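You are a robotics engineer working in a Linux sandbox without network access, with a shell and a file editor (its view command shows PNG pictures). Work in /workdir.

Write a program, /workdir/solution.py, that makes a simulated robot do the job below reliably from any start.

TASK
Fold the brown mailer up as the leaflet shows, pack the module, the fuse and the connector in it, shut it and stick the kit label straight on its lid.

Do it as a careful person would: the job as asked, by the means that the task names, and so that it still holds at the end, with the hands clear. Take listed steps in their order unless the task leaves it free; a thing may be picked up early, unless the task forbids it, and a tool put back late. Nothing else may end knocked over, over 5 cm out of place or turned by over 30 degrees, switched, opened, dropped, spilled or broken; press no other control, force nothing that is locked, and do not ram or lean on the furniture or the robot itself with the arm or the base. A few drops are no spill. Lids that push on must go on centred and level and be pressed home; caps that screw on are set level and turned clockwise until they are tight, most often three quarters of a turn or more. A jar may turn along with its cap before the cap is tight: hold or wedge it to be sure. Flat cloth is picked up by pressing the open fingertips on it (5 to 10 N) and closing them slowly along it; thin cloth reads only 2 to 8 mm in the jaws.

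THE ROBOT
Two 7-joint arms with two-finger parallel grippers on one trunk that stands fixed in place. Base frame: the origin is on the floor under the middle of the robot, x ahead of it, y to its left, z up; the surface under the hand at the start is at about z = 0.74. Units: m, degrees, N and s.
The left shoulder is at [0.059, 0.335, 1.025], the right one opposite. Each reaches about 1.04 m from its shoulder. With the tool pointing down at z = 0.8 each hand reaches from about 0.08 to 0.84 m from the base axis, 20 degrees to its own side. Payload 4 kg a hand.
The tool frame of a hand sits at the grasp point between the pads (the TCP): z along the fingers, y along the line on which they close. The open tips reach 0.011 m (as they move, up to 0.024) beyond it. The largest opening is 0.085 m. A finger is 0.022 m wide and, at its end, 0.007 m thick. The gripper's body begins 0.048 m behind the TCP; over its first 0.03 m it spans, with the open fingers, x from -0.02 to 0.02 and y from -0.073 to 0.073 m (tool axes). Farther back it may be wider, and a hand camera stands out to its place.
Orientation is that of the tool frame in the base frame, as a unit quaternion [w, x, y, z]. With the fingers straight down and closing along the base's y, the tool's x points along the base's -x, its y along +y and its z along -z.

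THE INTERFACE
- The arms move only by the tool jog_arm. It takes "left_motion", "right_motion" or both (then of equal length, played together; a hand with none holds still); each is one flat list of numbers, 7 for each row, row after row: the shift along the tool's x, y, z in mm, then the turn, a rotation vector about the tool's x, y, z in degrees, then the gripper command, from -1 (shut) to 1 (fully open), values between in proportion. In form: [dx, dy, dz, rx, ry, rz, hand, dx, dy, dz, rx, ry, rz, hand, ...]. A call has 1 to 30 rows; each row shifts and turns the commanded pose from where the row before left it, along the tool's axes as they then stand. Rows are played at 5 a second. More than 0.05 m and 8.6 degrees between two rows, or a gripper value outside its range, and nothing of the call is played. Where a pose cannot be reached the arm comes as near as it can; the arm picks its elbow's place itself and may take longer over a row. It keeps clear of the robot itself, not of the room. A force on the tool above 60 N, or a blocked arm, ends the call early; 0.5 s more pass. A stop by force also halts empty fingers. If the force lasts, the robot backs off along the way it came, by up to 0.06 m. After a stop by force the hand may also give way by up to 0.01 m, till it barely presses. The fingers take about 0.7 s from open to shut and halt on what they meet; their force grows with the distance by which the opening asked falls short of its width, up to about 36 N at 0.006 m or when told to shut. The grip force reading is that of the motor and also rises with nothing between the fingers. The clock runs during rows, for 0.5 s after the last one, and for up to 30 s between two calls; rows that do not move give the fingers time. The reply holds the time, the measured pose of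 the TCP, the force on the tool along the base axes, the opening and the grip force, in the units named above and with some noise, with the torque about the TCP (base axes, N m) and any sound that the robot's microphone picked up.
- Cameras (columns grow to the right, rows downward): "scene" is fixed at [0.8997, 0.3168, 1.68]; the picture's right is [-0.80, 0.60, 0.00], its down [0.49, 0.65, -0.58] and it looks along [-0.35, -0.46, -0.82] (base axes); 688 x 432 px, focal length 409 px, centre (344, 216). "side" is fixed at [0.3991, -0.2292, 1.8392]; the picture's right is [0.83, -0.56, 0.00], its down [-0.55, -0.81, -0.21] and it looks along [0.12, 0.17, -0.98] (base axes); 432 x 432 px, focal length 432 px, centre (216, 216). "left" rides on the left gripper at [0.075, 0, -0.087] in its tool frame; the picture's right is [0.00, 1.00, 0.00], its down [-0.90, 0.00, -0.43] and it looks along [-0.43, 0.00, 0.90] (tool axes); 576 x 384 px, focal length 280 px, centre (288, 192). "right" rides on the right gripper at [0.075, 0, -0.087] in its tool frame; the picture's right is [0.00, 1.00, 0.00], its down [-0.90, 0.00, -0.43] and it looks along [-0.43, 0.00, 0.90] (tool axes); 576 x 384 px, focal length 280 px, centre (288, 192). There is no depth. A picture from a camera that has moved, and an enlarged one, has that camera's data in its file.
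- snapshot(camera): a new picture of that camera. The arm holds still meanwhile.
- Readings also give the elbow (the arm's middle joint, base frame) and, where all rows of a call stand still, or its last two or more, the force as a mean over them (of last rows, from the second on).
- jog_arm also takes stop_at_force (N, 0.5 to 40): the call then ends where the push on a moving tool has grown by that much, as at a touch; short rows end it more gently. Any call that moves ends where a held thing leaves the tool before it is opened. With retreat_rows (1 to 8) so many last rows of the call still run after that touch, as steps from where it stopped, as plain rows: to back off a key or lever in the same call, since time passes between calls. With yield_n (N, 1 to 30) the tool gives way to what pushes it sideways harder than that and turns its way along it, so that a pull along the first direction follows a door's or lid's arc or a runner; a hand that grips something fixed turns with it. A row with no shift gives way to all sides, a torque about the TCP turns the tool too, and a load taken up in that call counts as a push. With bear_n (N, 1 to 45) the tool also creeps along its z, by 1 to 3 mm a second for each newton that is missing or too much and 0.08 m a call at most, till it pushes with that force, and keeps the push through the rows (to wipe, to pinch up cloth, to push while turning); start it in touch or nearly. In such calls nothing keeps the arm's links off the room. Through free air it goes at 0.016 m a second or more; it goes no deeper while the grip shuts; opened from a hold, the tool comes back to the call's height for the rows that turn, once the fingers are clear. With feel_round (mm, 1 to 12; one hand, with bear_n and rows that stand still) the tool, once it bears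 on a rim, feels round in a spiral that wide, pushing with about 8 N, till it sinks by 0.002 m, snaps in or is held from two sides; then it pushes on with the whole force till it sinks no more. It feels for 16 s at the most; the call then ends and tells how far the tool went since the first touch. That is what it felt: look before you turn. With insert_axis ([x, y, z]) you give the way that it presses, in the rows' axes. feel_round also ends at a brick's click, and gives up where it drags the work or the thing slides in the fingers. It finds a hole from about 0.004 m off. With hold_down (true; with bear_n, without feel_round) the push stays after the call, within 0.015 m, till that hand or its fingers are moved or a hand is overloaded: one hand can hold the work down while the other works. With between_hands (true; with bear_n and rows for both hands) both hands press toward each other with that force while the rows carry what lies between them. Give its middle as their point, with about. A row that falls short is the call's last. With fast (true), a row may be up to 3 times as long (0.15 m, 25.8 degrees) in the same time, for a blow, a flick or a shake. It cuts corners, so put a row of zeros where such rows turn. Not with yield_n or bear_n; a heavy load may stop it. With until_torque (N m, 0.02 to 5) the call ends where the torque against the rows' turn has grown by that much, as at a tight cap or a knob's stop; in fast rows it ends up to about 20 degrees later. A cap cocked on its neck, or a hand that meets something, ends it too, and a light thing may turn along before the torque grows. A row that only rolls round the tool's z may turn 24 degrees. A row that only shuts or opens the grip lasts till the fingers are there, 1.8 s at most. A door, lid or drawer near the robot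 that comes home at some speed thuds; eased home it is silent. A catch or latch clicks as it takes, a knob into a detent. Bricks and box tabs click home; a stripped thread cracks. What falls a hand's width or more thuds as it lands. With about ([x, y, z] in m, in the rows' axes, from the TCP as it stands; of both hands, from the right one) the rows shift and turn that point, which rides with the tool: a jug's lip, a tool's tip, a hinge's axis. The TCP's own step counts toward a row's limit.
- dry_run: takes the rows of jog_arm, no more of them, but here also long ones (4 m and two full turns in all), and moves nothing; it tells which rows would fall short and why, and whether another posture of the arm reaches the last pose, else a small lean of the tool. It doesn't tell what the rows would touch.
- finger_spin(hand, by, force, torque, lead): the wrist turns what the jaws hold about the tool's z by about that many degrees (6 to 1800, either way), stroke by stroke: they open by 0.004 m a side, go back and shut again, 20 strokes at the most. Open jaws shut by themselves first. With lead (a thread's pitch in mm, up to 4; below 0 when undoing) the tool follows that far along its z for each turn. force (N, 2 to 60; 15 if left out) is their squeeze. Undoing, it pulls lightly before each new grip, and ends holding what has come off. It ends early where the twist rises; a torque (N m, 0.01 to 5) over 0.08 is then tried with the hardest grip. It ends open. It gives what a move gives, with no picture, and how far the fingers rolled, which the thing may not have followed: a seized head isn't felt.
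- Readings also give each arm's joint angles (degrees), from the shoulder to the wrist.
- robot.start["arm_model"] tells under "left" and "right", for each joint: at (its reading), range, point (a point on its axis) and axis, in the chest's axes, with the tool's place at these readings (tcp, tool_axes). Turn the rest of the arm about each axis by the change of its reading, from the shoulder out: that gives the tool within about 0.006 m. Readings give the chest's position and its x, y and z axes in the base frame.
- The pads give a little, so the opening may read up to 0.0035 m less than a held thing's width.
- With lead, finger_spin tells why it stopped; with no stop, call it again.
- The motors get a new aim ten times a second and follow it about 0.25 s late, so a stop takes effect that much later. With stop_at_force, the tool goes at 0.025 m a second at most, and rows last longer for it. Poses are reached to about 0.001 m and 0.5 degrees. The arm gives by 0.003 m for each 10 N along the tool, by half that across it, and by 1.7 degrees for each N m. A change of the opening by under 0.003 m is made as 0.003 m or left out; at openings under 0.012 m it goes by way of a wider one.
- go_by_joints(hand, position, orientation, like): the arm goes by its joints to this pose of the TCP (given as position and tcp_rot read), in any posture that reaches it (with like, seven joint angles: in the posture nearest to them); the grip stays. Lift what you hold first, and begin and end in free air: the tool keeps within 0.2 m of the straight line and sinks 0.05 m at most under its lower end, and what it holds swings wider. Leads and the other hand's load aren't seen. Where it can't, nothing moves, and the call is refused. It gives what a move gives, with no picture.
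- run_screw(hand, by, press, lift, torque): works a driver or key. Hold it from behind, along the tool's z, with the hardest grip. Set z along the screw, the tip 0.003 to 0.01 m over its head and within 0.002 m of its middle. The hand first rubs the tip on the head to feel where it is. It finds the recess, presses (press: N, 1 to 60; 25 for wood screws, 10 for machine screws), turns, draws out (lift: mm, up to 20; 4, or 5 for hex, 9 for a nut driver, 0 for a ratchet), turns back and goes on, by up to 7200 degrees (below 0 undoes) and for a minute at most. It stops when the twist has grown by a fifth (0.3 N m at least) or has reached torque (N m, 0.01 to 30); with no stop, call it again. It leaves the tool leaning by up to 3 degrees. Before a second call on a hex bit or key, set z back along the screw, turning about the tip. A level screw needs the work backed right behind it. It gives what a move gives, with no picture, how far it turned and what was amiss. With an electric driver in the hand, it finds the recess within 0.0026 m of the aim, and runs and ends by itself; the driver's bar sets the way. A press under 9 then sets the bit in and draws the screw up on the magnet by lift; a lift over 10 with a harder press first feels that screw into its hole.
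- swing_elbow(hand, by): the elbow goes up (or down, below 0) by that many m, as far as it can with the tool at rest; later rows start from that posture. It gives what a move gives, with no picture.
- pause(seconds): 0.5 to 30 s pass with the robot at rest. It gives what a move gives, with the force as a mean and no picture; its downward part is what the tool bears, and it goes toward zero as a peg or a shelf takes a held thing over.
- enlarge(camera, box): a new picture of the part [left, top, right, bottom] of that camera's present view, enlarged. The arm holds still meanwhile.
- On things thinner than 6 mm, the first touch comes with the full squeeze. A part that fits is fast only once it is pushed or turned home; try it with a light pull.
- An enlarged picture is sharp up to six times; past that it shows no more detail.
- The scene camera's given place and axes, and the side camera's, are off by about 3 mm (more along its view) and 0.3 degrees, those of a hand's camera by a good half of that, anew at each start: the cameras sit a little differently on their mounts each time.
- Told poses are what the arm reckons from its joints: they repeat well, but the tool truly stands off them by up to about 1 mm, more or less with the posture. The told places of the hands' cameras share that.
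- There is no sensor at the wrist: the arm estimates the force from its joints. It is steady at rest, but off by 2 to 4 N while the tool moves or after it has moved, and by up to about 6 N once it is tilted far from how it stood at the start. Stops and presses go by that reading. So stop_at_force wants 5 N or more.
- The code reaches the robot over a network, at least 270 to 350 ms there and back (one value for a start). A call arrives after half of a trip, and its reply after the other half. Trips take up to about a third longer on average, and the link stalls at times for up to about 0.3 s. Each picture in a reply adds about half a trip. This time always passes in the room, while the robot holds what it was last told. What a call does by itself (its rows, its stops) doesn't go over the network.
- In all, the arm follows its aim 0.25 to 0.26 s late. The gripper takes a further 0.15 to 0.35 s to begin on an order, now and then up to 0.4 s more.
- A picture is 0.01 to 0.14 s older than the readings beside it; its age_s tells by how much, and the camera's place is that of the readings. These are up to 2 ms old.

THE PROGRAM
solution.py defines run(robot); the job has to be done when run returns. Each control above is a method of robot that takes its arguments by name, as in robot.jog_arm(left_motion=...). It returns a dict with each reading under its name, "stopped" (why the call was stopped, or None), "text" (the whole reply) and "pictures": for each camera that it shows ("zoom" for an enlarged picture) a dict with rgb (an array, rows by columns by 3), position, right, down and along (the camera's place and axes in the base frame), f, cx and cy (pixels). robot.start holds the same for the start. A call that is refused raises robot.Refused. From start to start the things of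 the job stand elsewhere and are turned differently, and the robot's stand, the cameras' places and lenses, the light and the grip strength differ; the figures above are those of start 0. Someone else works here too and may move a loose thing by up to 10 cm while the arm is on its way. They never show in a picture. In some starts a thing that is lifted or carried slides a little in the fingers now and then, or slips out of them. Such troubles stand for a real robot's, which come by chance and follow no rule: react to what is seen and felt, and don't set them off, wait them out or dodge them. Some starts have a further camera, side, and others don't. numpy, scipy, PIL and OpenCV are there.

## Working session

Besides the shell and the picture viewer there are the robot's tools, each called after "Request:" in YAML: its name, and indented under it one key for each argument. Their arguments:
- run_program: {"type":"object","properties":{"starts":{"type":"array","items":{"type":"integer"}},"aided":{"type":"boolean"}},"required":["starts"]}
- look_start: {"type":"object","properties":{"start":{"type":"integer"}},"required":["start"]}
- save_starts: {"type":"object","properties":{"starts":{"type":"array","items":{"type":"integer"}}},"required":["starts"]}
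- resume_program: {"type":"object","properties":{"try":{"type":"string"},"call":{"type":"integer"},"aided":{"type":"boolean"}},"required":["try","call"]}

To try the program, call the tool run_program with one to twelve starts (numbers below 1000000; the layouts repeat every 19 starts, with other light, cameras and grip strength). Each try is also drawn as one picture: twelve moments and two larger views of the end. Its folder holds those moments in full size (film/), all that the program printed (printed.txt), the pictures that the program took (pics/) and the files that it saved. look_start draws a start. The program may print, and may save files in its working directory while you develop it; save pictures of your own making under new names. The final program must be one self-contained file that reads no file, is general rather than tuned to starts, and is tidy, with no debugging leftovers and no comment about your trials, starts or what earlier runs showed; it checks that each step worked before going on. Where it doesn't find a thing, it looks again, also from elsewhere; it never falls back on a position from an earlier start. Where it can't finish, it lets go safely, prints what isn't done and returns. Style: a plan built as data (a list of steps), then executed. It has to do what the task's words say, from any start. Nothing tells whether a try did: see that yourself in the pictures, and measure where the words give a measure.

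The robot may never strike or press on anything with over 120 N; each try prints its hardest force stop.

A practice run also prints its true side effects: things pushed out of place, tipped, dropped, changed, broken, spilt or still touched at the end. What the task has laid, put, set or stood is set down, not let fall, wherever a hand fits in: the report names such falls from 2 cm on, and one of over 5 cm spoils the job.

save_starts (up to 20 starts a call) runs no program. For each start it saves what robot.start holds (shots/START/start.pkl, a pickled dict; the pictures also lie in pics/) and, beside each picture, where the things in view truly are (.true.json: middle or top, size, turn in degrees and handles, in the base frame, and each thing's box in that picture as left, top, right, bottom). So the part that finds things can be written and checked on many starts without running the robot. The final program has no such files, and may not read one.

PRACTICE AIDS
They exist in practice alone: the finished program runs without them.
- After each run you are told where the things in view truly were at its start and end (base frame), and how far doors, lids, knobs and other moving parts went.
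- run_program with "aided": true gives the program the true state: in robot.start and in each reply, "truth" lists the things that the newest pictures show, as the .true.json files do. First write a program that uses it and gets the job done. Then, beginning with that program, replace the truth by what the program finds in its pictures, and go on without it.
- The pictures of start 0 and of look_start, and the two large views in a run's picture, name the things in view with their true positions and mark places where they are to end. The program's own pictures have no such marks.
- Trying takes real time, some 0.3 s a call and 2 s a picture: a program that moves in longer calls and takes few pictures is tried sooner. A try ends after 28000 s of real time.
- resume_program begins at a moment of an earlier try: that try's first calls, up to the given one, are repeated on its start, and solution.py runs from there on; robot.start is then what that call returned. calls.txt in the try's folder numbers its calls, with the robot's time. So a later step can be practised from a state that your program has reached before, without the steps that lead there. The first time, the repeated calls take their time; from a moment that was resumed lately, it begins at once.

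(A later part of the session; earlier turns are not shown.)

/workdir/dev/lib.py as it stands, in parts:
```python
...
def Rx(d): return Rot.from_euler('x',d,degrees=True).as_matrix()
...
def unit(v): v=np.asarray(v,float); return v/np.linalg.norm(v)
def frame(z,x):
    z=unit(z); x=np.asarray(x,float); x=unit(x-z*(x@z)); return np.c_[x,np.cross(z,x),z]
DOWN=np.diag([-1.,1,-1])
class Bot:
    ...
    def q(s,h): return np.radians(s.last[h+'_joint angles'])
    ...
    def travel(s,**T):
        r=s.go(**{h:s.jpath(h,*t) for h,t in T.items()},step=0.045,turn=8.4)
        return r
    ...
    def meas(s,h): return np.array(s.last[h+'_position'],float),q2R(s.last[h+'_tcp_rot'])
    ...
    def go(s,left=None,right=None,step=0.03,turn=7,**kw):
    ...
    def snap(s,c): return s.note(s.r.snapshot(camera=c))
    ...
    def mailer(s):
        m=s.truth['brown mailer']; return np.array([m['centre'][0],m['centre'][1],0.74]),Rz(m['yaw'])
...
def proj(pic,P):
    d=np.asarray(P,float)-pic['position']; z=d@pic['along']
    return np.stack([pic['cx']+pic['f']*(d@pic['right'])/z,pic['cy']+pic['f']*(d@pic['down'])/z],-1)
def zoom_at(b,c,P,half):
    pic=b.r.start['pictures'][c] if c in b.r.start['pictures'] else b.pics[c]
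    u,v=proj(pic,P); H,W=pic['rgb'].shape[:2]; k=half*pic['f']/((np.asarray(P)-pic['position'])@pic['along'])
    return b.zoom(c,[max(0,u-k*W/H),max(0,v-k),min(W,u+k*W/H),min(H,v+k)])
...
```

Request:
run_program:
  starts: [4]
  aided: true

```text
start 4: the program ran to its end; ended at 93 s after 51 calls; force stops 0; side effects: bx box is still touched; picture: runs/014_start4/film.png
truly, at the start (base frame, m): brown mailer middle [0.448, 0.055, 0.741], turned -71.0 degrees; module middle [0.611, 0.402, 0.749], turned 122.0 degrees; brown mailer inside top [0.452, 0.056, 0.743], turned -71.0 degrees; fuse middle [0.457, 0.342, 0.75], turned 18.0 degrees; connector middle [0.365, 0.367, 0.751], turned -89.0 degrees; kit label middle [0.461, -0.242, 0.815], turned -92.0 degrees; brown mailer front wall middle [0.368, 0.027, 0.741], turned to 0.0 degrees (shut 90.0, open 0.0); brown mailer right front ear middle [0.406, -0.079, 0.741], turned to -0.0 degrees (shut 90.0, open 0.0); brown mailer right outer wall middle [0.488, -0.058, 0.741], turned to -0.0 degrees (shut 90.0, open 0.0); brown mailer right wall top middle [0.499, -0.089, 0.741], turned to 0.0 degrees (shut 90.0, open 0.0); brown mailer right inner wall middle [0.509, -0.119, 0.741], turned to 0.0 degrees (shut 90.0, open 0.0); brown mailer left front ear middle [0.331, 0.133, 0.741], turned to -0.0 degrees (shut 90.0, open 0.0); brown mailer right back ear middle [0.565, -0.023, 0.741], turned to 0.0 degrees (shut 90.0, open 0.0); brown mailer back wall middle [0.529, 0.084, 0.741], turned to -0.0 degrees (shut 90.0, open 0.0); brown mailer left outer wall middle [0.408, 0.168, 0.741], turned to -0.0 degrees (shut 90.0, open 0.0); label feeder middle [0.509, -0.244, 0.777], turned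 -92.0 degrees
truly, at the end (base frame, m): brown mailer middle [0.45, 0.054, 0.741], turned -70.0 degrees; module middle [0.611, 0.402, 0.749], turned 122.0 degrees; brown mailer inside top [0.454, 0.056, 0.743], turned -70.0 degrees; fuse middle [0.457, 0.342, 0.75], turned 18.0 degrees; connector middle [0.365, 0.367, 0.751], turned -89.0 degrees; kit label middle [0.461, -0.241, 0.815], turned -92.0 degrees; brown mailer left outer wall middle [0.409, 0.167, 0.741], turned to 0.0 degrees (shut 90.0, open 0.0); brown mailer left wall top middle [0.398, 0.198, 0.742], turned to -0.0 degrees (shut 90.0, open 0.0); brown mailer front wall middle [0.37, 0.025, 0.742], turned to 0.0 degrees (shut 90.0, open 0.0); brown mailer back wall middle [0.531, 0.084, 0.741], turned to 0.0 degrees (shut 90.0, open 0.0); brown mailer left front ear middle [0.333, 0.131, 0.742], turned to 0.0 degrees (shut 90.0, open 0.0); brown mailer left back ear middle [0.491, 0.189, 0.742], turned to 0.0 degrees (shut 90.0, open 0.0); brown mailer right lid wing middle [0.645, 0.018, 0.742], turned to -0.2 degrees (shut 90.0, open 0.0); brown mailer left inner wall middle [0.387, 0.228, 0.742], turned to -0.0 degrees (shut 90.0, open 0.0); brown mailer right back ear middle [0.568, -0.021, 0.748], turned to 15.2 degrees (shut 90.0, open 0.0); brown mailer lid middle [0.61, 0.112, 0.742], turned to 0.3 degrees (shut 90.0, open 0.0)
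truly, parts that move: brown mailer front wall turns from 90 (shut) to 0 (open) degrees: 0 at the start, 0 to 10.4 on the way, 0 at the end; brown mailer right front ear turns from 90 (shut) to 0 (open) degrees: -0 at the start, -0 to -0 on the way, 0 at the end; brown mailer right outer wall turns from 90 (shut) to 0 (open) degrees: -0 at the start, -0 to 0.1 on the way, 0 at the end; brown mailer right wall top turns from 90 (shut) to 0 (open) degrees: 0 at the start, 0 to 0 on the way, -0 at the end; brown mailer right inner wall turns from 90 (shut) to 0 (open) degrees: 0 at the start, 0 to 0 on the way, -0 at the end; brown mailer left front ear turns from 90 (shut) to 0 (open) degrees: -0 at the start, -0 to -0 on the way, 0 at the end; brown mailer right back ear turns from 90 (shut) to 0 (open) degrees: 0 at the start, 0 to 39.3 on the way, 15.2 at the end; brown mailer back wall turns from 90 (shut) to 0 (open) degrees: -0 at the start, -0 to 1.4 on the way, 0 at the end
 t 21.8 | l [0.4304 0.1059 0.7628] err [-0.1  0.1 16.1] F [-5.5  5.2 36.3] gap 0.0 | r [ 0.4485 -0.2497  1.001 ] err [-1.5  0.3  1. ] F [ 0. -1.  0.] gap 0.085
front edge [ 1.6209 -8.8075  5.2   ] [-0.7 -5.1  1. ] [] [([0.449, 0.055, 0.741], -71.0)]
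front 5 [ 1.066  -7.3474 -2.1   ] [-0.5 -4.9 -2. ] [('front wall', 1.6)] [([0.449, 0.055, 0.741], -71.0)]
front 15 [ 3.4128 -6.6748 -2.7   ] [ 0.4 -5.  -2.8] [('front wall', 10.4)] [([0.45, 0.055, 0.741], -70.0)]
front 40 [ 0.8943 -2.3174 -1.3   ] [ 0.3 -0.7 -0.2] [] [([0.45, 0.055, 0.741], -70.0)]
front free [ 1.0089 -3.5202  0.9   ] [-0.  -0.6 -0.6] [] [([0.45, 0.055, 0.741], -70.0)]
right edge [ 12.5501 -13.3111  49.7   ] [11.6  4.6 26.1] [] [([0.45, 0.055, 0.741], -70.0)]
right 5 [13.3765 -9.6825 41.8   ] [11.3  4.3 22.1] [] [([0.45, 0.055, 0.741], -70.0)]
right 15 [ 2.0413 -1.4432 -0.1   ] [-0.9  0.3 -0.6] [] [([0.45, 0.054, 0.741], -70.0)]
right 40 [ 1.9638 -2.8972 -1.2   ] [-0.1  0.7  0.4] [] [([0.45, 0.054, 0.741], -70.0)]
right free [-1.5347 -1.6926  0.2   ] [-0.2  0.1  0.6] [] [([0.45, 0.054, 0.741], -70.0)]
ear edge [ 5.9304 -1.5132  4.4   ] [ 3.5 -0.1  1.3] [] [([0.45, 0.054, 0.741], -70.0)]
ear 5 [ 5.4934 -0.9397  1.3   ] [ 3.5 -0.1  0.1] [('right back ear', 3.4)] [([0.45, 0.054, 0.741], -70.0)]
ear 15 [ 6.5923 -1.7411  1.4   ] [3.7 0.  0.6] [('right back ear', 13.7)] [([0.45, 0.054, 0.741], -70.0)]
ear 40 [ 5.377  -3.1206  1.6   ] [ 3.5 -0.1  0.8] [('right back ear', 39.3)] [([0.45, 0.054, 0.741], -70.0)]
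ear free [-0.5597 -2.2398 -0.6   ] [ 0.4 -0.1 -0.2] [('right back ear', 15.2)] [([0.45, 0.054, 0.741], -70.0)]
wing edge [ 4.4408 -1.8464  4.2   ] [2.3 0.3 1.3] [('right back ear', 15.2)] [([0.45, 0.054, 0.741], -70.0)]
wing 5 [3.1327 0.1905 0.2   ] [ 2.5 -0.2 -1.3] [('right lid wing', 1.4), ('right back ear', 15.2)] [([0.45, 0.054, 0.741], -70.0)]
wing 15 [ 2.9342 -0.693  -2.4   ] [ 3.3 -0.  -2.1] [('right lid wing', 7.3), ('right back ear', 15.2), ('back wall', 1.4)] [([0.45, 0.054, 0.741], -70.0)]
wing 40 [ 1.5686 -1.2804 -3.    ] [0.1 0.3 0.2] [('right back ear', 15.2)] [([0.45, 0.054, 0.741], -70.0)]
wing free [-1.2697 -3.6875  0.3   ] [0.3 0.3 0.5] [('right back ear', 15.2)] [([0.45, 0.054, 0.741], -70.0)]
```

```bash
cd /workdir; cat > solution.py <<'EOF'
import sys; sys.path.insert(0,'/workdir/dev')
from lib import *
def run(robot):
    b=Bot(robot); c=robot.start['pictures']['scene']
    b.go(left=[(np.array([0.45,0.3,1.0]),DOWN)]); b.travel(left=(np.array([0.35,0.75,0.95]),DOWN))
    p=np.array([0.45,-0.3,0.93]); v=unit(p+[0,0,0.1]-c['position']); z=unit(np.array([0,0,-1])-v*(v@[0,0,-1]))
    out=[]
    for x,g in ((-v,-1),(-v,0),(-v,1),(np.cross(z,v),-1),(v,-1)):
        R=frame(z,x); b.travel(right=(p,R,g)); b.go(right=[(None,None,g,5)])
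        r=zoom_at(b,'scene',p-z*0.11,0.16); pm,Rm=b.meas('right'); out.append((pm,Rm,r['pictures']['zoom']))
        r=zoom_at(b,'scene',p-z*0.02,0.06); out.append((pm,Rm,r['pictures']['zoom']))
    import pickle; pickle.dump(out,open('hand.pkl','wb'))
EOF
cat > tmp/hand.py <<'EOF'
import sys,pickle,glob,cv2; sys.path.insert(0,'/workdir/dev')
from lib import *
out=pickle.load(open(sorted(glob.glob('/workdir/runs/*/hand.pkl'))[-1],'rb'))
ims=[]
for i,(j,ax) in enumerate(((0,1),(2,1),(4,1),(6,0),(8,1))):
    k=1.6; us=np.arange(-110*k,110*k)/k; zs=np.arange(-250*k,40*k)/k; U,Z=np.meshgrid(us,zs)
    p,R,pic=out[j]; P=p+(U[...,None]*R[:,ax]+Z[...,None]*R[:,2])/1000; uv=proj(pic,P).astype(np.float32)-0.5
    im=cv2.remap(pic['rgb'],uv[...,0],uv[...,1],cv2.INTER_CUBIC); im=(255*(im/255.)**0.55).astype(np.uint8)[:,:,::-1].copy()
    for z in range(-240,41,20):
        cv2.putText(im,str(z),(0,int((z+250)*k)+4),0,0.35,(0,255,255))
        for u in range(-100,101,20): cv2.circle(im,(int((u+110)*k),int((z+250)*k)),1,(0,0,255) if u else (0,255,0),-1)
    k=4.4; us=np.arange(-40*k,40*k)/k+(30 if j==4 else 0); zs=np.arange(-55*k,30*k)/k; U,Z=np.meshgrid(us,zs)
    p,R,pic=out[j+1]; P=p+(U[...,None]*R[:,ax]+Z[...,None]*R[:,2])/1000; uv=proj(pic,P).astype(np.float32)-0.5
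    im2=cv2.remap(pic['rgb'],uv[...,0],uv[...,1],cv2.INTER_CUBIC); im2=(255*(im2/255.)**0.55).astype(np.uint8)[:,:,::-1].copy()
    for z in range(-50,31,10):
        cv2.putText(im2,str(z),(0,int((z+55)*k)+4),0,0.35,(0,255,255))
        for u in range(-30,41,10): cv2.circle(im2,(int((u+40)*k),int((z+55)*k)),1,(0,0,255) if u else (0,255,0),-1)
    ims.append(np.vstack([im[:,:352],im2[:,:352]]))
cv2.imwrite('/workdir/tmp/g.png',np.hstack(ims[:4]))
EOF
```

```text
(no output)
```

Request:
run_program:
  starts: [2]
  aided: true

```text
start 2: the program ran to its end; ended at 62 s after 26 calls; force stops 0; side effects: none; picture: runs/015_start2/film.png
truly, at the start (base frame, m): brown mailer middle [0.5, -0.209, 0.741], turned -83.0 degrees; module middle [0.655, 0.1, 0.749], turned -85.0 degrees; brown mailer inside top [0.504, -0.209, 0.743], turned -83.0 degrees; fuse middle [0.736, 0.083, 0.75], turned -93.0 degrees; connector middle [0.541, 0.092, 0.751], turned 179.0 degrees; kit label middle [0.569, -0.433, 0.815], turned -128.0 degrees; label feeder middle [0.606, -0.463, 0.777], turned -128.0 degrees; brown mailer right inner wall middle [0.522, -0.392, 0.741], turned to 0.0 degrees (shut 90.0, open 0.0); brown mailer right wall top middle [0.518, -0.36, 0.741], turned to 0.0 degrees (shut 90.0, open 0.0); brown mailer right outer wall middle [0.514, -0.328, 0.741], turned to -0.0 degrees (shut 90.0, open 0.0); brown mailer right back ear middle [0.597, -0.311, 0.741], turned to 0.0 degrees (shut 90.0, open 0.0); brown mailer right front ear middle [0.43, -0.33, 0.741], turned to -0.0 degrees (shut 90.0, open 0.0); brown mailer right lid wing middle [0.681, -0.289, 0.741], turned to 0.0 degrees (shut 90.0, open 0.0); brown mailer back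 wall middle [0.586, -0.199, 0.741], turned to -0.0 degrees (shut 90.0, open 0.0); brown mailer left inner wall middle [0.479, -0.026, 0.741], turned to 0.0 degrees (shut 90.0, open 0.0); brown mailer front wall middle [0.416, -0.219, 0.741], turned to 0.0 degrees (shut 90.0, open 0.0)
truly, at the end (base frame, m): brown mailer middle [0.5, -0.209, 0.741], turned -83.0 degrees; module middle [0.655, 0.1, 0.749], turned -85.0 degrees; brown mailer inside top [0.504, -0.209, 0.743], turned -83.0 degrees; fuse middle [0.736, 0.083, 0.75], turned -93.0 degrees; connector middle [0.541, 0.092, 0.751], turned 179.0 degrees; kit label middle [0.569, -0.433, 0.815], turned -128.0 degrees; brown mailer right front ear middle [0.43, -0.33, 0.741], turned to -0.0 degrees (shut 90.0, open 0.0); brown mailer right outer wall middle [0.514, -0.328, 0.741], turned to -0.0 degrees (shut 90.0, open 0.0); brown mailer front wall middle [0.416, -0.219, 0.741], turned to 0.0 degrees (shut 90.0, open 0.0); brown mailer right wall top middle [0.518, -0.36, 0.741], turned to 0.0 degrees (shut 90.0, open 0.0); brown mailer right inner wall middle [0.522, -0.392, 0.741], turned to 0.0 degrees (shut 90.0, open 0.0); brown mailer right back ear middle [0.597, -0.311, 0.741], turned to 0.0 degrees (shut 90.0, open 0.0); brown mailer back wall middle [0.586, -0.199, 0.741], turned to -0.0 degrees (shut 90.0, open 0.0); brown mailer left front ear middle [0.404, -0.107, 0.741], turned to -0.0 degrees (shut 90.0, open 0.0); label feeder middle [0.606, -0.463, 0.777], turned -128.0 degrees; brown mailer left outer wall middle [0.486, -0.09, 0.741], turned to -0.0 degrees (shut 90.0, open 0.0)
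truly, parts that move: brown mailer right inner wall turns from 90 (shut) to 0 (open) degrees: 0 at the start, 0 to 0 on the way, 0 at the end; brown mailer right wall top turns from 90 (shut) to 0 (open) degrees: 0 at the start, 0 to 0 on the way, 0 at the end; brown mailer right outer wall turns from 90 (shut) to 0 (open) degrees: -0 at the start, -0 to -0 on the way, -0 at the end; brown mailer right back ear turns from 90 (shut) to 0 (open) degrees: 0 at the start, 0 to 0 on the way, 0 at the end; brown mailer right front ear turns from 90 (shut) to 0 (open) degrees: -0 at the start, -0 to -0 on the way, -0 at the end; brown mailer right lid wing turns from 90 (shut) to 0 (open) degrees: 0 at the start, 0 to 0 on the way, 0 at the end; brown mailer back wall turns from 90 (shut) to 0 (open) degrees: -0 at the start, -0 to -0 on the way, -0 at the end; brown mailer left inner wall turns from 90 (shut) to 0 (open) degrees: 0 at the start, 0 to 0 on the way, 0 at the end
```

```bash
cd /workdir; python3 tmp/hand.py
```

```text
(no output)
```

View /workdir/tmp/g.png

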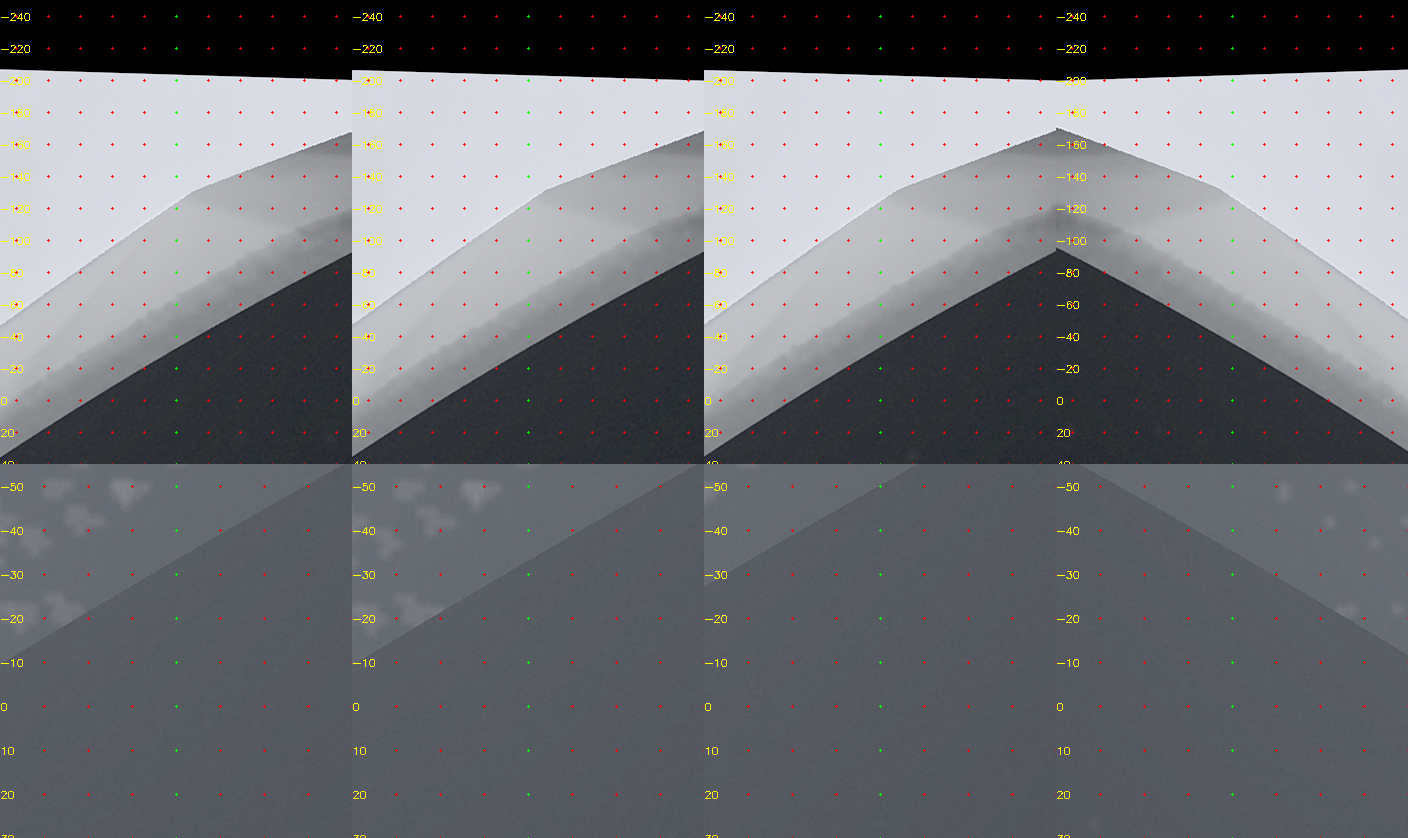

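```bash
cd /workdir; sed -i "s/^    b.go(left=\[(np.array(\[0.45,0.3,1.0\]).*$/    b.go(left=[(np.array([0.25,0.2,0.85]),DOWN)])/" solution.py; sed -i 's/p=np.array(\[0.45,-0.3,0.93\])/p=np.array([0.58,-0.3,0.9])/' solution.py
```

```text
(no output)
```

Request:
run_program:
  starts: [2]
  aided: true

```text
start 2: the program ran to its end; ended at 44 s after 23 calls; force stops 0; side effects: none; picture: runs/016_start2/film.png
truly, at the start (base frame, m): brown mailer middle [0.5, -0.209, 0.741], turned -83.0 degrees; module middle [0.655, 0.1, 0.749], turned -85.0 degrees; brown mailer inside top [0.504, -0.209, 0.743], turned -83.0 degrees; fuse middle [0.736, 0.083, 0.75], turned -93.0 degrees; connector middle [0.541, 0.092, 0.751], turned 179.0 degrees; kit label middle [0.569, -0.433, 0.815], turned -128.0 degrees; label feeder middle [0.606, -0.463, 0.777], turned -128.0 degrees; brown mailer right inner wall middle [0.522, -0.392, 0.741], turned to 0.0 degrees (shut 90.0, open 0.0); brown mailer right wall top middle [0.518, -0.36, 0.741], turned to 0.0 degrees (shut 90.0, open 0.0); brown mailer right outer wall middle [0.514, -0.328, 0.741], turned to -0.0 degrees (shut 90.0, open 0.0); brown mailer right back ear middle [0.597, -0.311, 0.741], turned to 0.0 degrees (shut 90.0, open 0.0); brown mailer right front ear middle [0.43, -0.33, 0.741], turned to -0.0 degrees (shut 90.0, open 0.0); brown mailer right lid wing middle [0.681, -0.289, 0.741], turned to 0.0 degrees (shut 90.0, open 0.0); brown mailer back wall middle [0.586, -0.199, 0.741], turned to -0.0 degrees (shut 90.0, open 0.0); brown mailer left inner wall middle [0.479, -0.026, 0.741], turned to 0.0 degrees (shut 90.0, open 0.0); brown mailer front wall middle [0.416,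 -0.219, 0.741], turned to 0.0 degrees (shut 90.0, open 0.0)
truly, at the end (base frame, m): brown mailer middle [0.5, -0.209, 0.741], turned -83.0 degrees; module middle [0.655, 0.1, 0.749], turned -85.0 degrees; brown mailer inside top [0.504, -0.209, 0.743], turned -83.0 degrees; fuse middle [0.736, 0.083, 0.75], turned -93.0 degrees; connector middle [0.541, 0.092, 0.751], turned 179.0 degrees; kit label middle [0.569, -0.433, 0.815], turned -128.0 degrees; brown mailer right back ear middle [0.597, -0.311, 0.741], turned to 0.0 degrees (shut 90.0, open 0.0); brown mailer right outer wall middle [0.514, -0.328, 0.741], turned to -0.0 degrees (shut 90.0, open 0.0); brown mailer right wall top middle [0.518, -0.36, 0.741], turned to 0.0 degrees (shut 90.0, open 0.0); brown mailer back wall middle [0.586, -0.199, 0.741], turned to -0.0 degrees (shut 90.0, open 0.0); brown mailer right lid wing middle [0.681, -0.289, 0.741], turned to 0.0 degrees (shut 90.0, open 0.0); brown mailer right inner wall middle [0.522, -0.392, 0.741], turned to 0.0 degrees (shut 90.0, open 0.0); label feeder middle [0.606, -0.463, 0.777], turned -128.0 degrees; brown mailer lid middle [0.669, -0.189, 0.741], turned to -0.0 degrees (shut 90.0, open 0.0); brown mailer right front ear middle [0.43, -0.33, 0.741], turned to -0.0 degrees (shut 90.0, open 0.0); brown mailer front wall middle [0.416, -0.219, 0.741], turned to 0.0 degrees (shut 90.0, open 0.0)
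truly, parts that move: brown mailer right inner wall turns from 90 (shut) to 0 (open) degrees: 0 at the start, 0 to 0 on the way, 0 at the end; brown mailer right wall top turns from 90 (shut) to 0 (open) degrees: 0 at the start, 0 to 0 on the way, 0 at the end; brown mailer right outer wall turns from 90 (shut) to 0 (open) degrees: -0 at the start, -0 to -0 on the way, -0 at the end; brown mailer right back ear turns from 90 (shut) to 0 (open) degrees: 0 at the start, 0 to 0 on the way, 0 at the end; brown mailer right front ear turns from 90 (shut) to 0 (open) degrees: -0 at the start, -0 to -0 on the way, -0 at the end; brown mailer right lid wing turns from 90 (shut) to 0 (open) degrees: 0 at the start, 0 to 0 on the way, 0 at the end; brown mailer back wall turns from 90 (shut) to 0 (open) degrees: -0 at the start, -0 to -0 on the way, -0 at the end; brown mailer left inner wall turns from 90 (shut) to 0 (open) degrees: 0 at the start, 0 to 0 on the way, 0 at the end
```

```bash
cd /workdir; python3 tmp/hand.py
```

```text
(no output)
```

View /workdir/tmp/g.png

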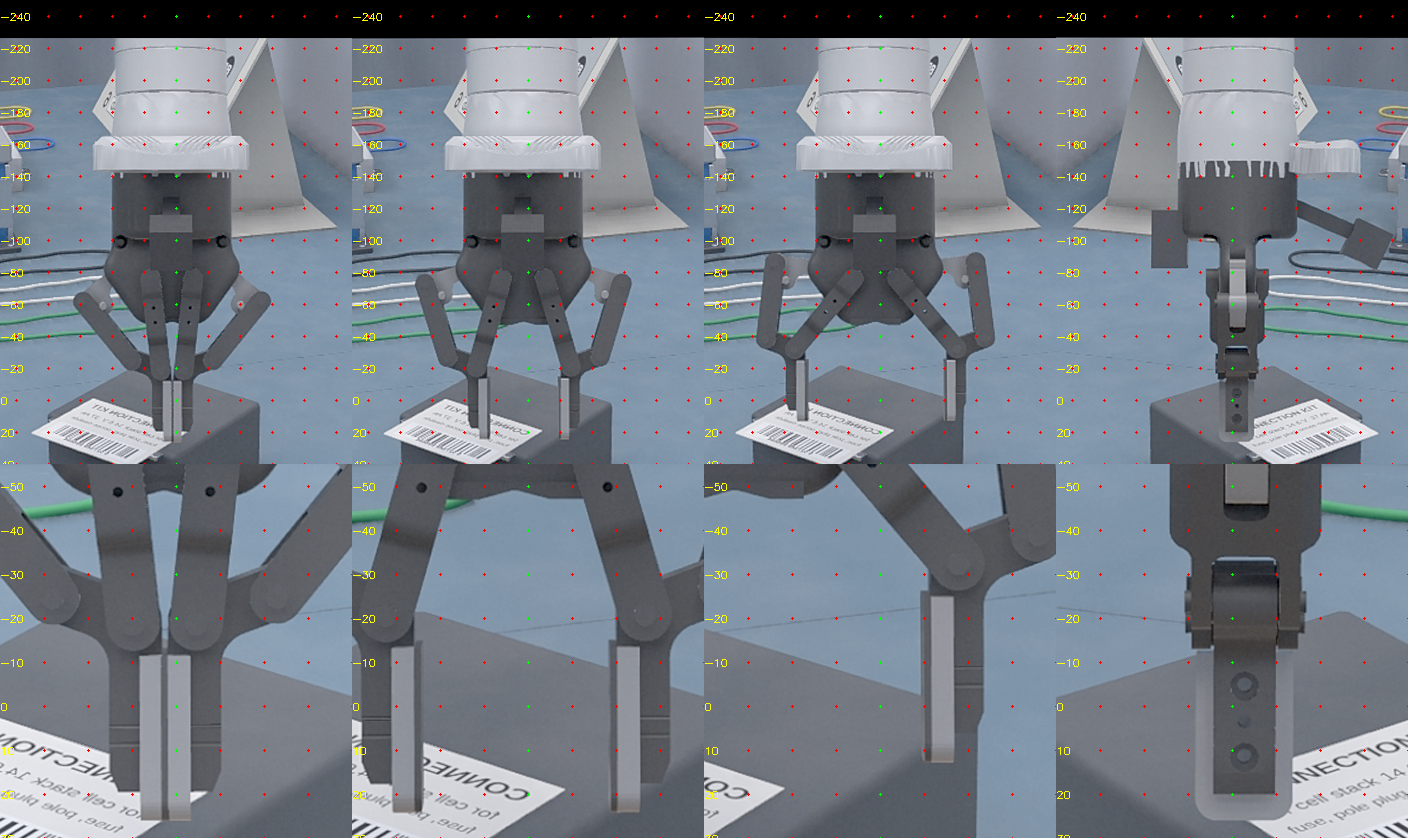

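```bash
cd /workdir; cat >> dev/lib.py <<'EOF'

def tipz(h): return 24.1-(56.94-np.sqrt(57.15**2-(h-4.9)**2))
def sind(a): return np.sin(np.radians(a))
def cosd(a): return np.cos(np.radians(a))
class Work:
    """poses in the mailer frame, mm"""
    def __init__(s,b): s.b=b; s.O,s.M=b.mailer()
    def W(s,*p): return s.O+s.M@np.array(p if len(p)==3 else p[0],float)/1000
    def pose(s,p,R,gap=0,side=0,n=None,off=None):
        """tip edge of finger `side` (0: middle) at p; R in mailer frame"""
        o=np.array([0,side*gap/2,tipz(gap/2)]) if off is None else np.array(off,float)
        t=(s.W(np.array(p,float)-R@o),s.M@R,min(1.0,gap/85*2-1))
        return t+(n,) if n else t
    def look(s,tag,c='side',h='right',thr=0.4):
        b=s.b; r=b.snap(c)
        print(tag,'F',np.round(s.M.T@b.last[h+'_force'],1),'e',np.round(s.M.T@(b.meas(h)[0]-b.cmd[h][0])*1000,1),{t['name'][13:]:t['now'] for t in r['truth'] if 'now' in t and abs(t['now'])>thr},*[(t['centre'][:2],t['yaw'],t['tilt']) for t in r['truth'] if t['name']=='brown mailer'])
        return r
    def sync(s): s.O,s.M=s.b.mailer()
def lean(up,cam):
    """tool frame from the direction tip->wrist and the camera's side"""
    return frame(-np.asarray(up,float),cam)
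EOF
cat > solution.py <<'EOF'
import sys; sys.path.insert(0,'/workdir/dev')
from lib import *
def run(robot):
    b=Bot(robot); w=Work(b); P=w.pose
    RL=lean([-sind(25),0,cosd(25)],[0,-1,0])
    b.travel(left=P([-45,5,80],RL))
    b.go(left=[P([-45,5,10],RL),P([-45,5,0],RL,n=4),P([-45,5,-14],RL,n=4)]); w.look('hold',h='left'); w.sync()
    Rr=lambda t:lean([0,-sind(t),cosd(t)],[1,0,0])
    F=lambda y,z,t=5,n=None:P([40,y,z],Rr(t),85,1,n)
    b.travel(right=F(-122,100))
    b.go(right=[F(-122,10),F(-120,-1,n=3),F(-113.6+12,-1,n=6)]); w.look('edge')
    pre=lambda a:12-0.1*a
    b.go(right=[F(-56.5-57*cosd(a)+pre(a),-1+57*sind(a)) for a in np.linspace(0,36,13)[1:]]); w.look('36')
    b.go(right=[F(-130,36)]); w.look('free')
    def at(a,t):
        r=45; q=Rx(-a)@[0,-r,-1.5-max(0,(57-r)*np.tan(np.radians(90-t-a)))]
        return F(-56.5+q[1],1.5+q[2],t)
    a0=15
    for a1 in (60,90,110,125,140):
        b.go(right=[F(-130,12,30) if a1==60 else F(-125,20,20)]+[at(a,np.clip(80-a,0,35)) for a in np.linspace(a0,a1,12)]+[(None,None,None,2)]); w.look(f'at {a1}')
        b.go(right=[at(a,0) for a in np.linspace(a1,max(60,a1-50),5)]+[F(-125,35,10)]); w.look('   free'); a0=max(20,a1-50)
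    b.go(right=[F(-125,150,0)])
    Rb=lambda t:lean([0,sind(t),cosd(t)],[1,0,0])
    G=lambda y,z,t=5,n=None:P([35,y,z],Rb(t),85,-1,n)
    b.go(right=[G(283,150),G(283,10),G(281,-1,n=3),G(274.3-5,-1,n=5)]); w.look('flap edge')
    b.go(right=[G(56.5+218*cosd(a)-5,-1+218*sind(a),5+a*6) for a in np.linspace(0,6,9)[1:]]); w.look('6')
    a0=6
    for a1 in (15,30,60):
        b.go(right=[G(56.5+(218-min(20,a))*cosd(a)+min(12,a-6)*sind(a),(218-min(20,a))*sind(a)-min(12,a-6)*cosd(a),41) for a in np.linspace(a0,a1,9)[1:]]); w.look(a1); a0=a1
    b.snap('scene')
    b.go(right=[G(56.5+198*cosd(a)+12*sind(a),198*sind(a)-12*cosd(a),41) for a in np.linspace(60,12,9)[1:]]); w.look('back')
EOF
```

```text
(no output)
```

Request:
run_program:
  starts: [3]
  aided: true

```text
start 3: the program ran to its end; ended at 82 s after 45 calls; force stops 0; side effects: bx box is still touched; picture: runs/017_start3/film.png
truly, at the start (base frame, m): brown mailer middle [0.531, -0.097, 0.741], turned -99.0 degrees; module middle [0.51, 0.223, 0.749], turned 53.0 degrees; brown mailer inside top [0.535, -0.097, 0.743], turned -99.0 degrees; fuse middle [0.58, 0.363, 0.75], turned 25.0 degrees; connector middle [0.666, 0.168, 0.751], turned 119.0 degrees; kit label middle [0.495, -0.454, 0.815], turned -119.0 degrees; brown mailer right outer wall middle [0.512, -0.215, 0.741], turned to -0.0 degrees (shut 90.0, open 0.0); brown mailer right wall top middle [0.507, -0.247, 0.741], turned to 0.0 degrees (shut 90.0, open 0.0); brown mailer right inner wall middle [0.502, -0.279, 0.741], turned to 0.0 degrees (shut 90.0, open 0.0); brown mailer right front ear middle [0.43, -0.194, 0.741], turned to -0.0 degrees (shut 90.0, open 0.0); brown mailer right back ear middle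 [0.597, -0.221, 0.741], turned to 0.0 degrees (shut 90.0, open 0.0); brown mailer front wall middle [0.447, -0.083, 0.741], turned to 0.0 degrees (shut 90.0, open 0.0); brown mailer left inner wall middle [0.561, 0.085, 0.741], turned to 0.0 degrees (shut 90.0, open 0.0); brown mailer back wall middle [0.616, -0.11, 0.741], turned to -0.0 degrees (shut 90.0, open 0.0); brown mailer left wall top middle [0.556, 0.054, 0.741], turned to 0.0 degrees (shut 90.0, open 0.0); brown mailer right lid wing middle [0.684, -0.224, 0.741], turned to 0.0 degrees (shut 90.0, open 0.0)
truly, at the end (base frame, m): brown mailer middle [0.538, -0.099, 0.741], turned -98.0 degrees; module middle [0.51, 0.223, 0.749], turned 53.0 degrees; brown mailer inside top [0.542, -0.099, 0.743], turned -98.0 degrees; fuse middle [0.58, 0.363, 0.75], turned 25.0 degrees; connector middle [0.666, 0.168, 0.751], turned 119.0 degrees; kit label middle [0.495, -0.454, 0.815], turned -119.0 degrees; brown mailer left outer wall middle [0.553, 0.02, 0.742], turned to 0.1 degrees (shut 90.0, open 0.0); brown mailer back wall middle [0.623, -0.11, 0.742], turned to 0.0 degrees (shut 90.0, open 0.0); brown mailer left wall top middle [0.558, 0.052, 0.742], turned to -0.0 degrees (shut 90.0, open 0.0); brown mailer left back ear middle [0.636, 0.002, 0.742], turned to 0.0 degrees (shut 90.0, open 0.0); brown mailer front wall middle [0.453, -0.088, 0.742], turned to 0.0 degrees (shut 90.0, open 0.0); brown mailer left front ear middle [0.469, 0.024, 0.742], turned to 0.0 degrees (shut 90.0, open 0.0); brown mailer lid middle [0.706, -0.121, 0.742], turned to -0.0 degrees (shut 90.0, open 0.0); brown mailer tuck flap middle [0.785, -0.131, 0.742], turned to 0.0 degrees (shut 90.0, open 0.0); brown mailer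 right lid wing middle [0.694, -0.221, 0.742], turned to -0.0 degrees (shut 90.0, open 0.0); brown mailer left inner wall middle [0.562, 0.084, 0.742], turned to -0.0 degrees (shut 90.0, open 0.0)
truly, parts that move: brown mailer right outer wall turns from 90 (shut) to 0 (open) degrees: -0 at the start, -0 to 0.2 on the way, 0.2 at the end; brown mailer right wall top turns from 90 (shut) to 0 (open) degrees: 0 at the start, 0 to 0 on the way, -0 at the end; brown mailer right inner wall turns from 90 (shut) to 0 (open) degrees: 0 at the start, 0 to 0 on the way, 0 at the end; brown mailer right front ear turns from 90 (shut) to 0 (open) degrees: -0 at the start, -0 to -0 on the way, 0 at the end; brown mailer right back ear turns from 90 (shut) to 0 (open) degrees: 0 at the start, 0 to 0.3 on the way, 0.2 at the end; brown mailer front wall turns from 90 (shut) to 0 (open) degrees: 0 at the start, 0 to 0 on the way, 0 at the end; brown mailer left inner wall turns from 90 (shut) to 0 (open) degrees: 0 at the start, 0 to 0 on the way, -0 at the end; brown mailer back wall turns from 90 (shut) to 0 (open) degrees: -0 at the start, -0 to -0 on the way, 0 at the end
hold F [-6.4 -7.3 28.6] e [ 0.5  0.8 17.1] {} ([0.532, -0.097], -99.0, 0)
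edge F [  3.9 -12.4   6.1] e [ 1.2 -6.9  0.7] {} ([0.536, -0.098], -98.0, 0)
36 F [-0.1 -0.8  0.7] e [ 0.2 -0.2  0.5] {} ([0.538, -0.098], -98.0, 0)
free F [ 0.9 -2.3 -0.4] e [-0.  -0.7 -0.1] {} ([0.538, -0.098], -98.0, 0)
at 60 F [ 1.1 -1.4 -0.1] e [0.2 0.2 0.2] {} ([0.538, -0.098], -98.0, 0)
   free F [ 1.4 -0.8 -0.7] e [ 0.2 -0.2 -0.1] {} ([0.538, -0.098], -98.0, 0)
at 90 F [ 0.8 -2.3  0.3] e [-0.1  0.5 -0.7] {} ([0.538, -0.098], -98.0, 0)
   free F [-0.2  0.2  1.1] e [-0.2  0.6 -0.1] {} ([0.538, -0.098], -98.0, 0)
at 110 F [ 0.  -0.3  0. ] e [ 0.5  0.3 -0.5] {} ([0.538, -0.099], -98.0, 0)
   free F [-0.7 -1.8 -0.6] e [-0.2 -0.3 -0.4] {} ([0.538, -0.099], -98.0, 0)
at 125 F [-1.3 -1.9 -0.2] e [-0.2  0.6 -0.6] {} ([0.538, -0.099], -98.0, 0)
   free F [ 0.1 -1.3  0.3] e [0.3 0.5 0.2] {} ([0.538, -0.099], -98.0, 0)
at 140 F [ 0.9  1.1 -0.2] e [ 0.3  0.3 -0.4] {} ([0.538, -0.099], -98.0, 0)
   free F [ 0.1 -1.7 -0.1] e [0.4 1.1 0.7] {} ([0.538, -0.099], -98.0, 0)
SHORT right hand out of reach, approached as far as the arm can row 10 (row 10: joint 4 at its end (1 is at the shoulder); short by 0.007 m and 0.0 degrees)
flap edge F [ 0.8 -1.6 -1.1] e [0. 0. 0.] {} ([0.538, -0.099], -98.0, 0)
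SHORT right hand out of reach, approached as far as the arm can row 2 (row 2: joint 4 at its end (1 is at the shoulder); short by 0.01 m and 1.0 degrees)
6 F [-1.  -0.5  0.3] e [0. 0. 0.] {} ([0.538, -0.099], -98.0, 0)
SHORT right hand out of reach, approached as far as the arm can row 1 (row 1: joint 4 at its end (1 is at the shoulder); short by 0.01 m and 6.0 degrees)
15 F [-0.4 -1.9  0.1] e [0. 0. 0.] {} ([0.538, -0.099], -98.0, 0)
SHORT right hand out of reach, approached as far as the arm can row 1 (row 1: joint 4 at its end (1 is at the shoulder); short by 0.006 m and 6.0 degrees)
30 F [ 0.8 -0.5  1.8] e [0. 0. 0.] {} ([0.538, -0.099], -98.0, 0)
SHORT right hand out of reach, approached as far as the arm can row 1 (row 1: joint 4 at its end (1 is at the shoulder); short by 0.004 m and 6.0 degrees)
60 F [ 1.1 -0.2  2.7] e [0. 0. 0.] {} ([0.538, -0.099], -98.0, 0)
SHORT right hand out of reach, approached as far as the arm can row 1 (row 1: joint 4 at its end (1 is at the shoulder); short by 0.013 m and 5.0 degrees)
back F [0.1 0.7 1.6] e [0. 0. 0.] {} ([0.538, -0.099], -98.0, 0)
```

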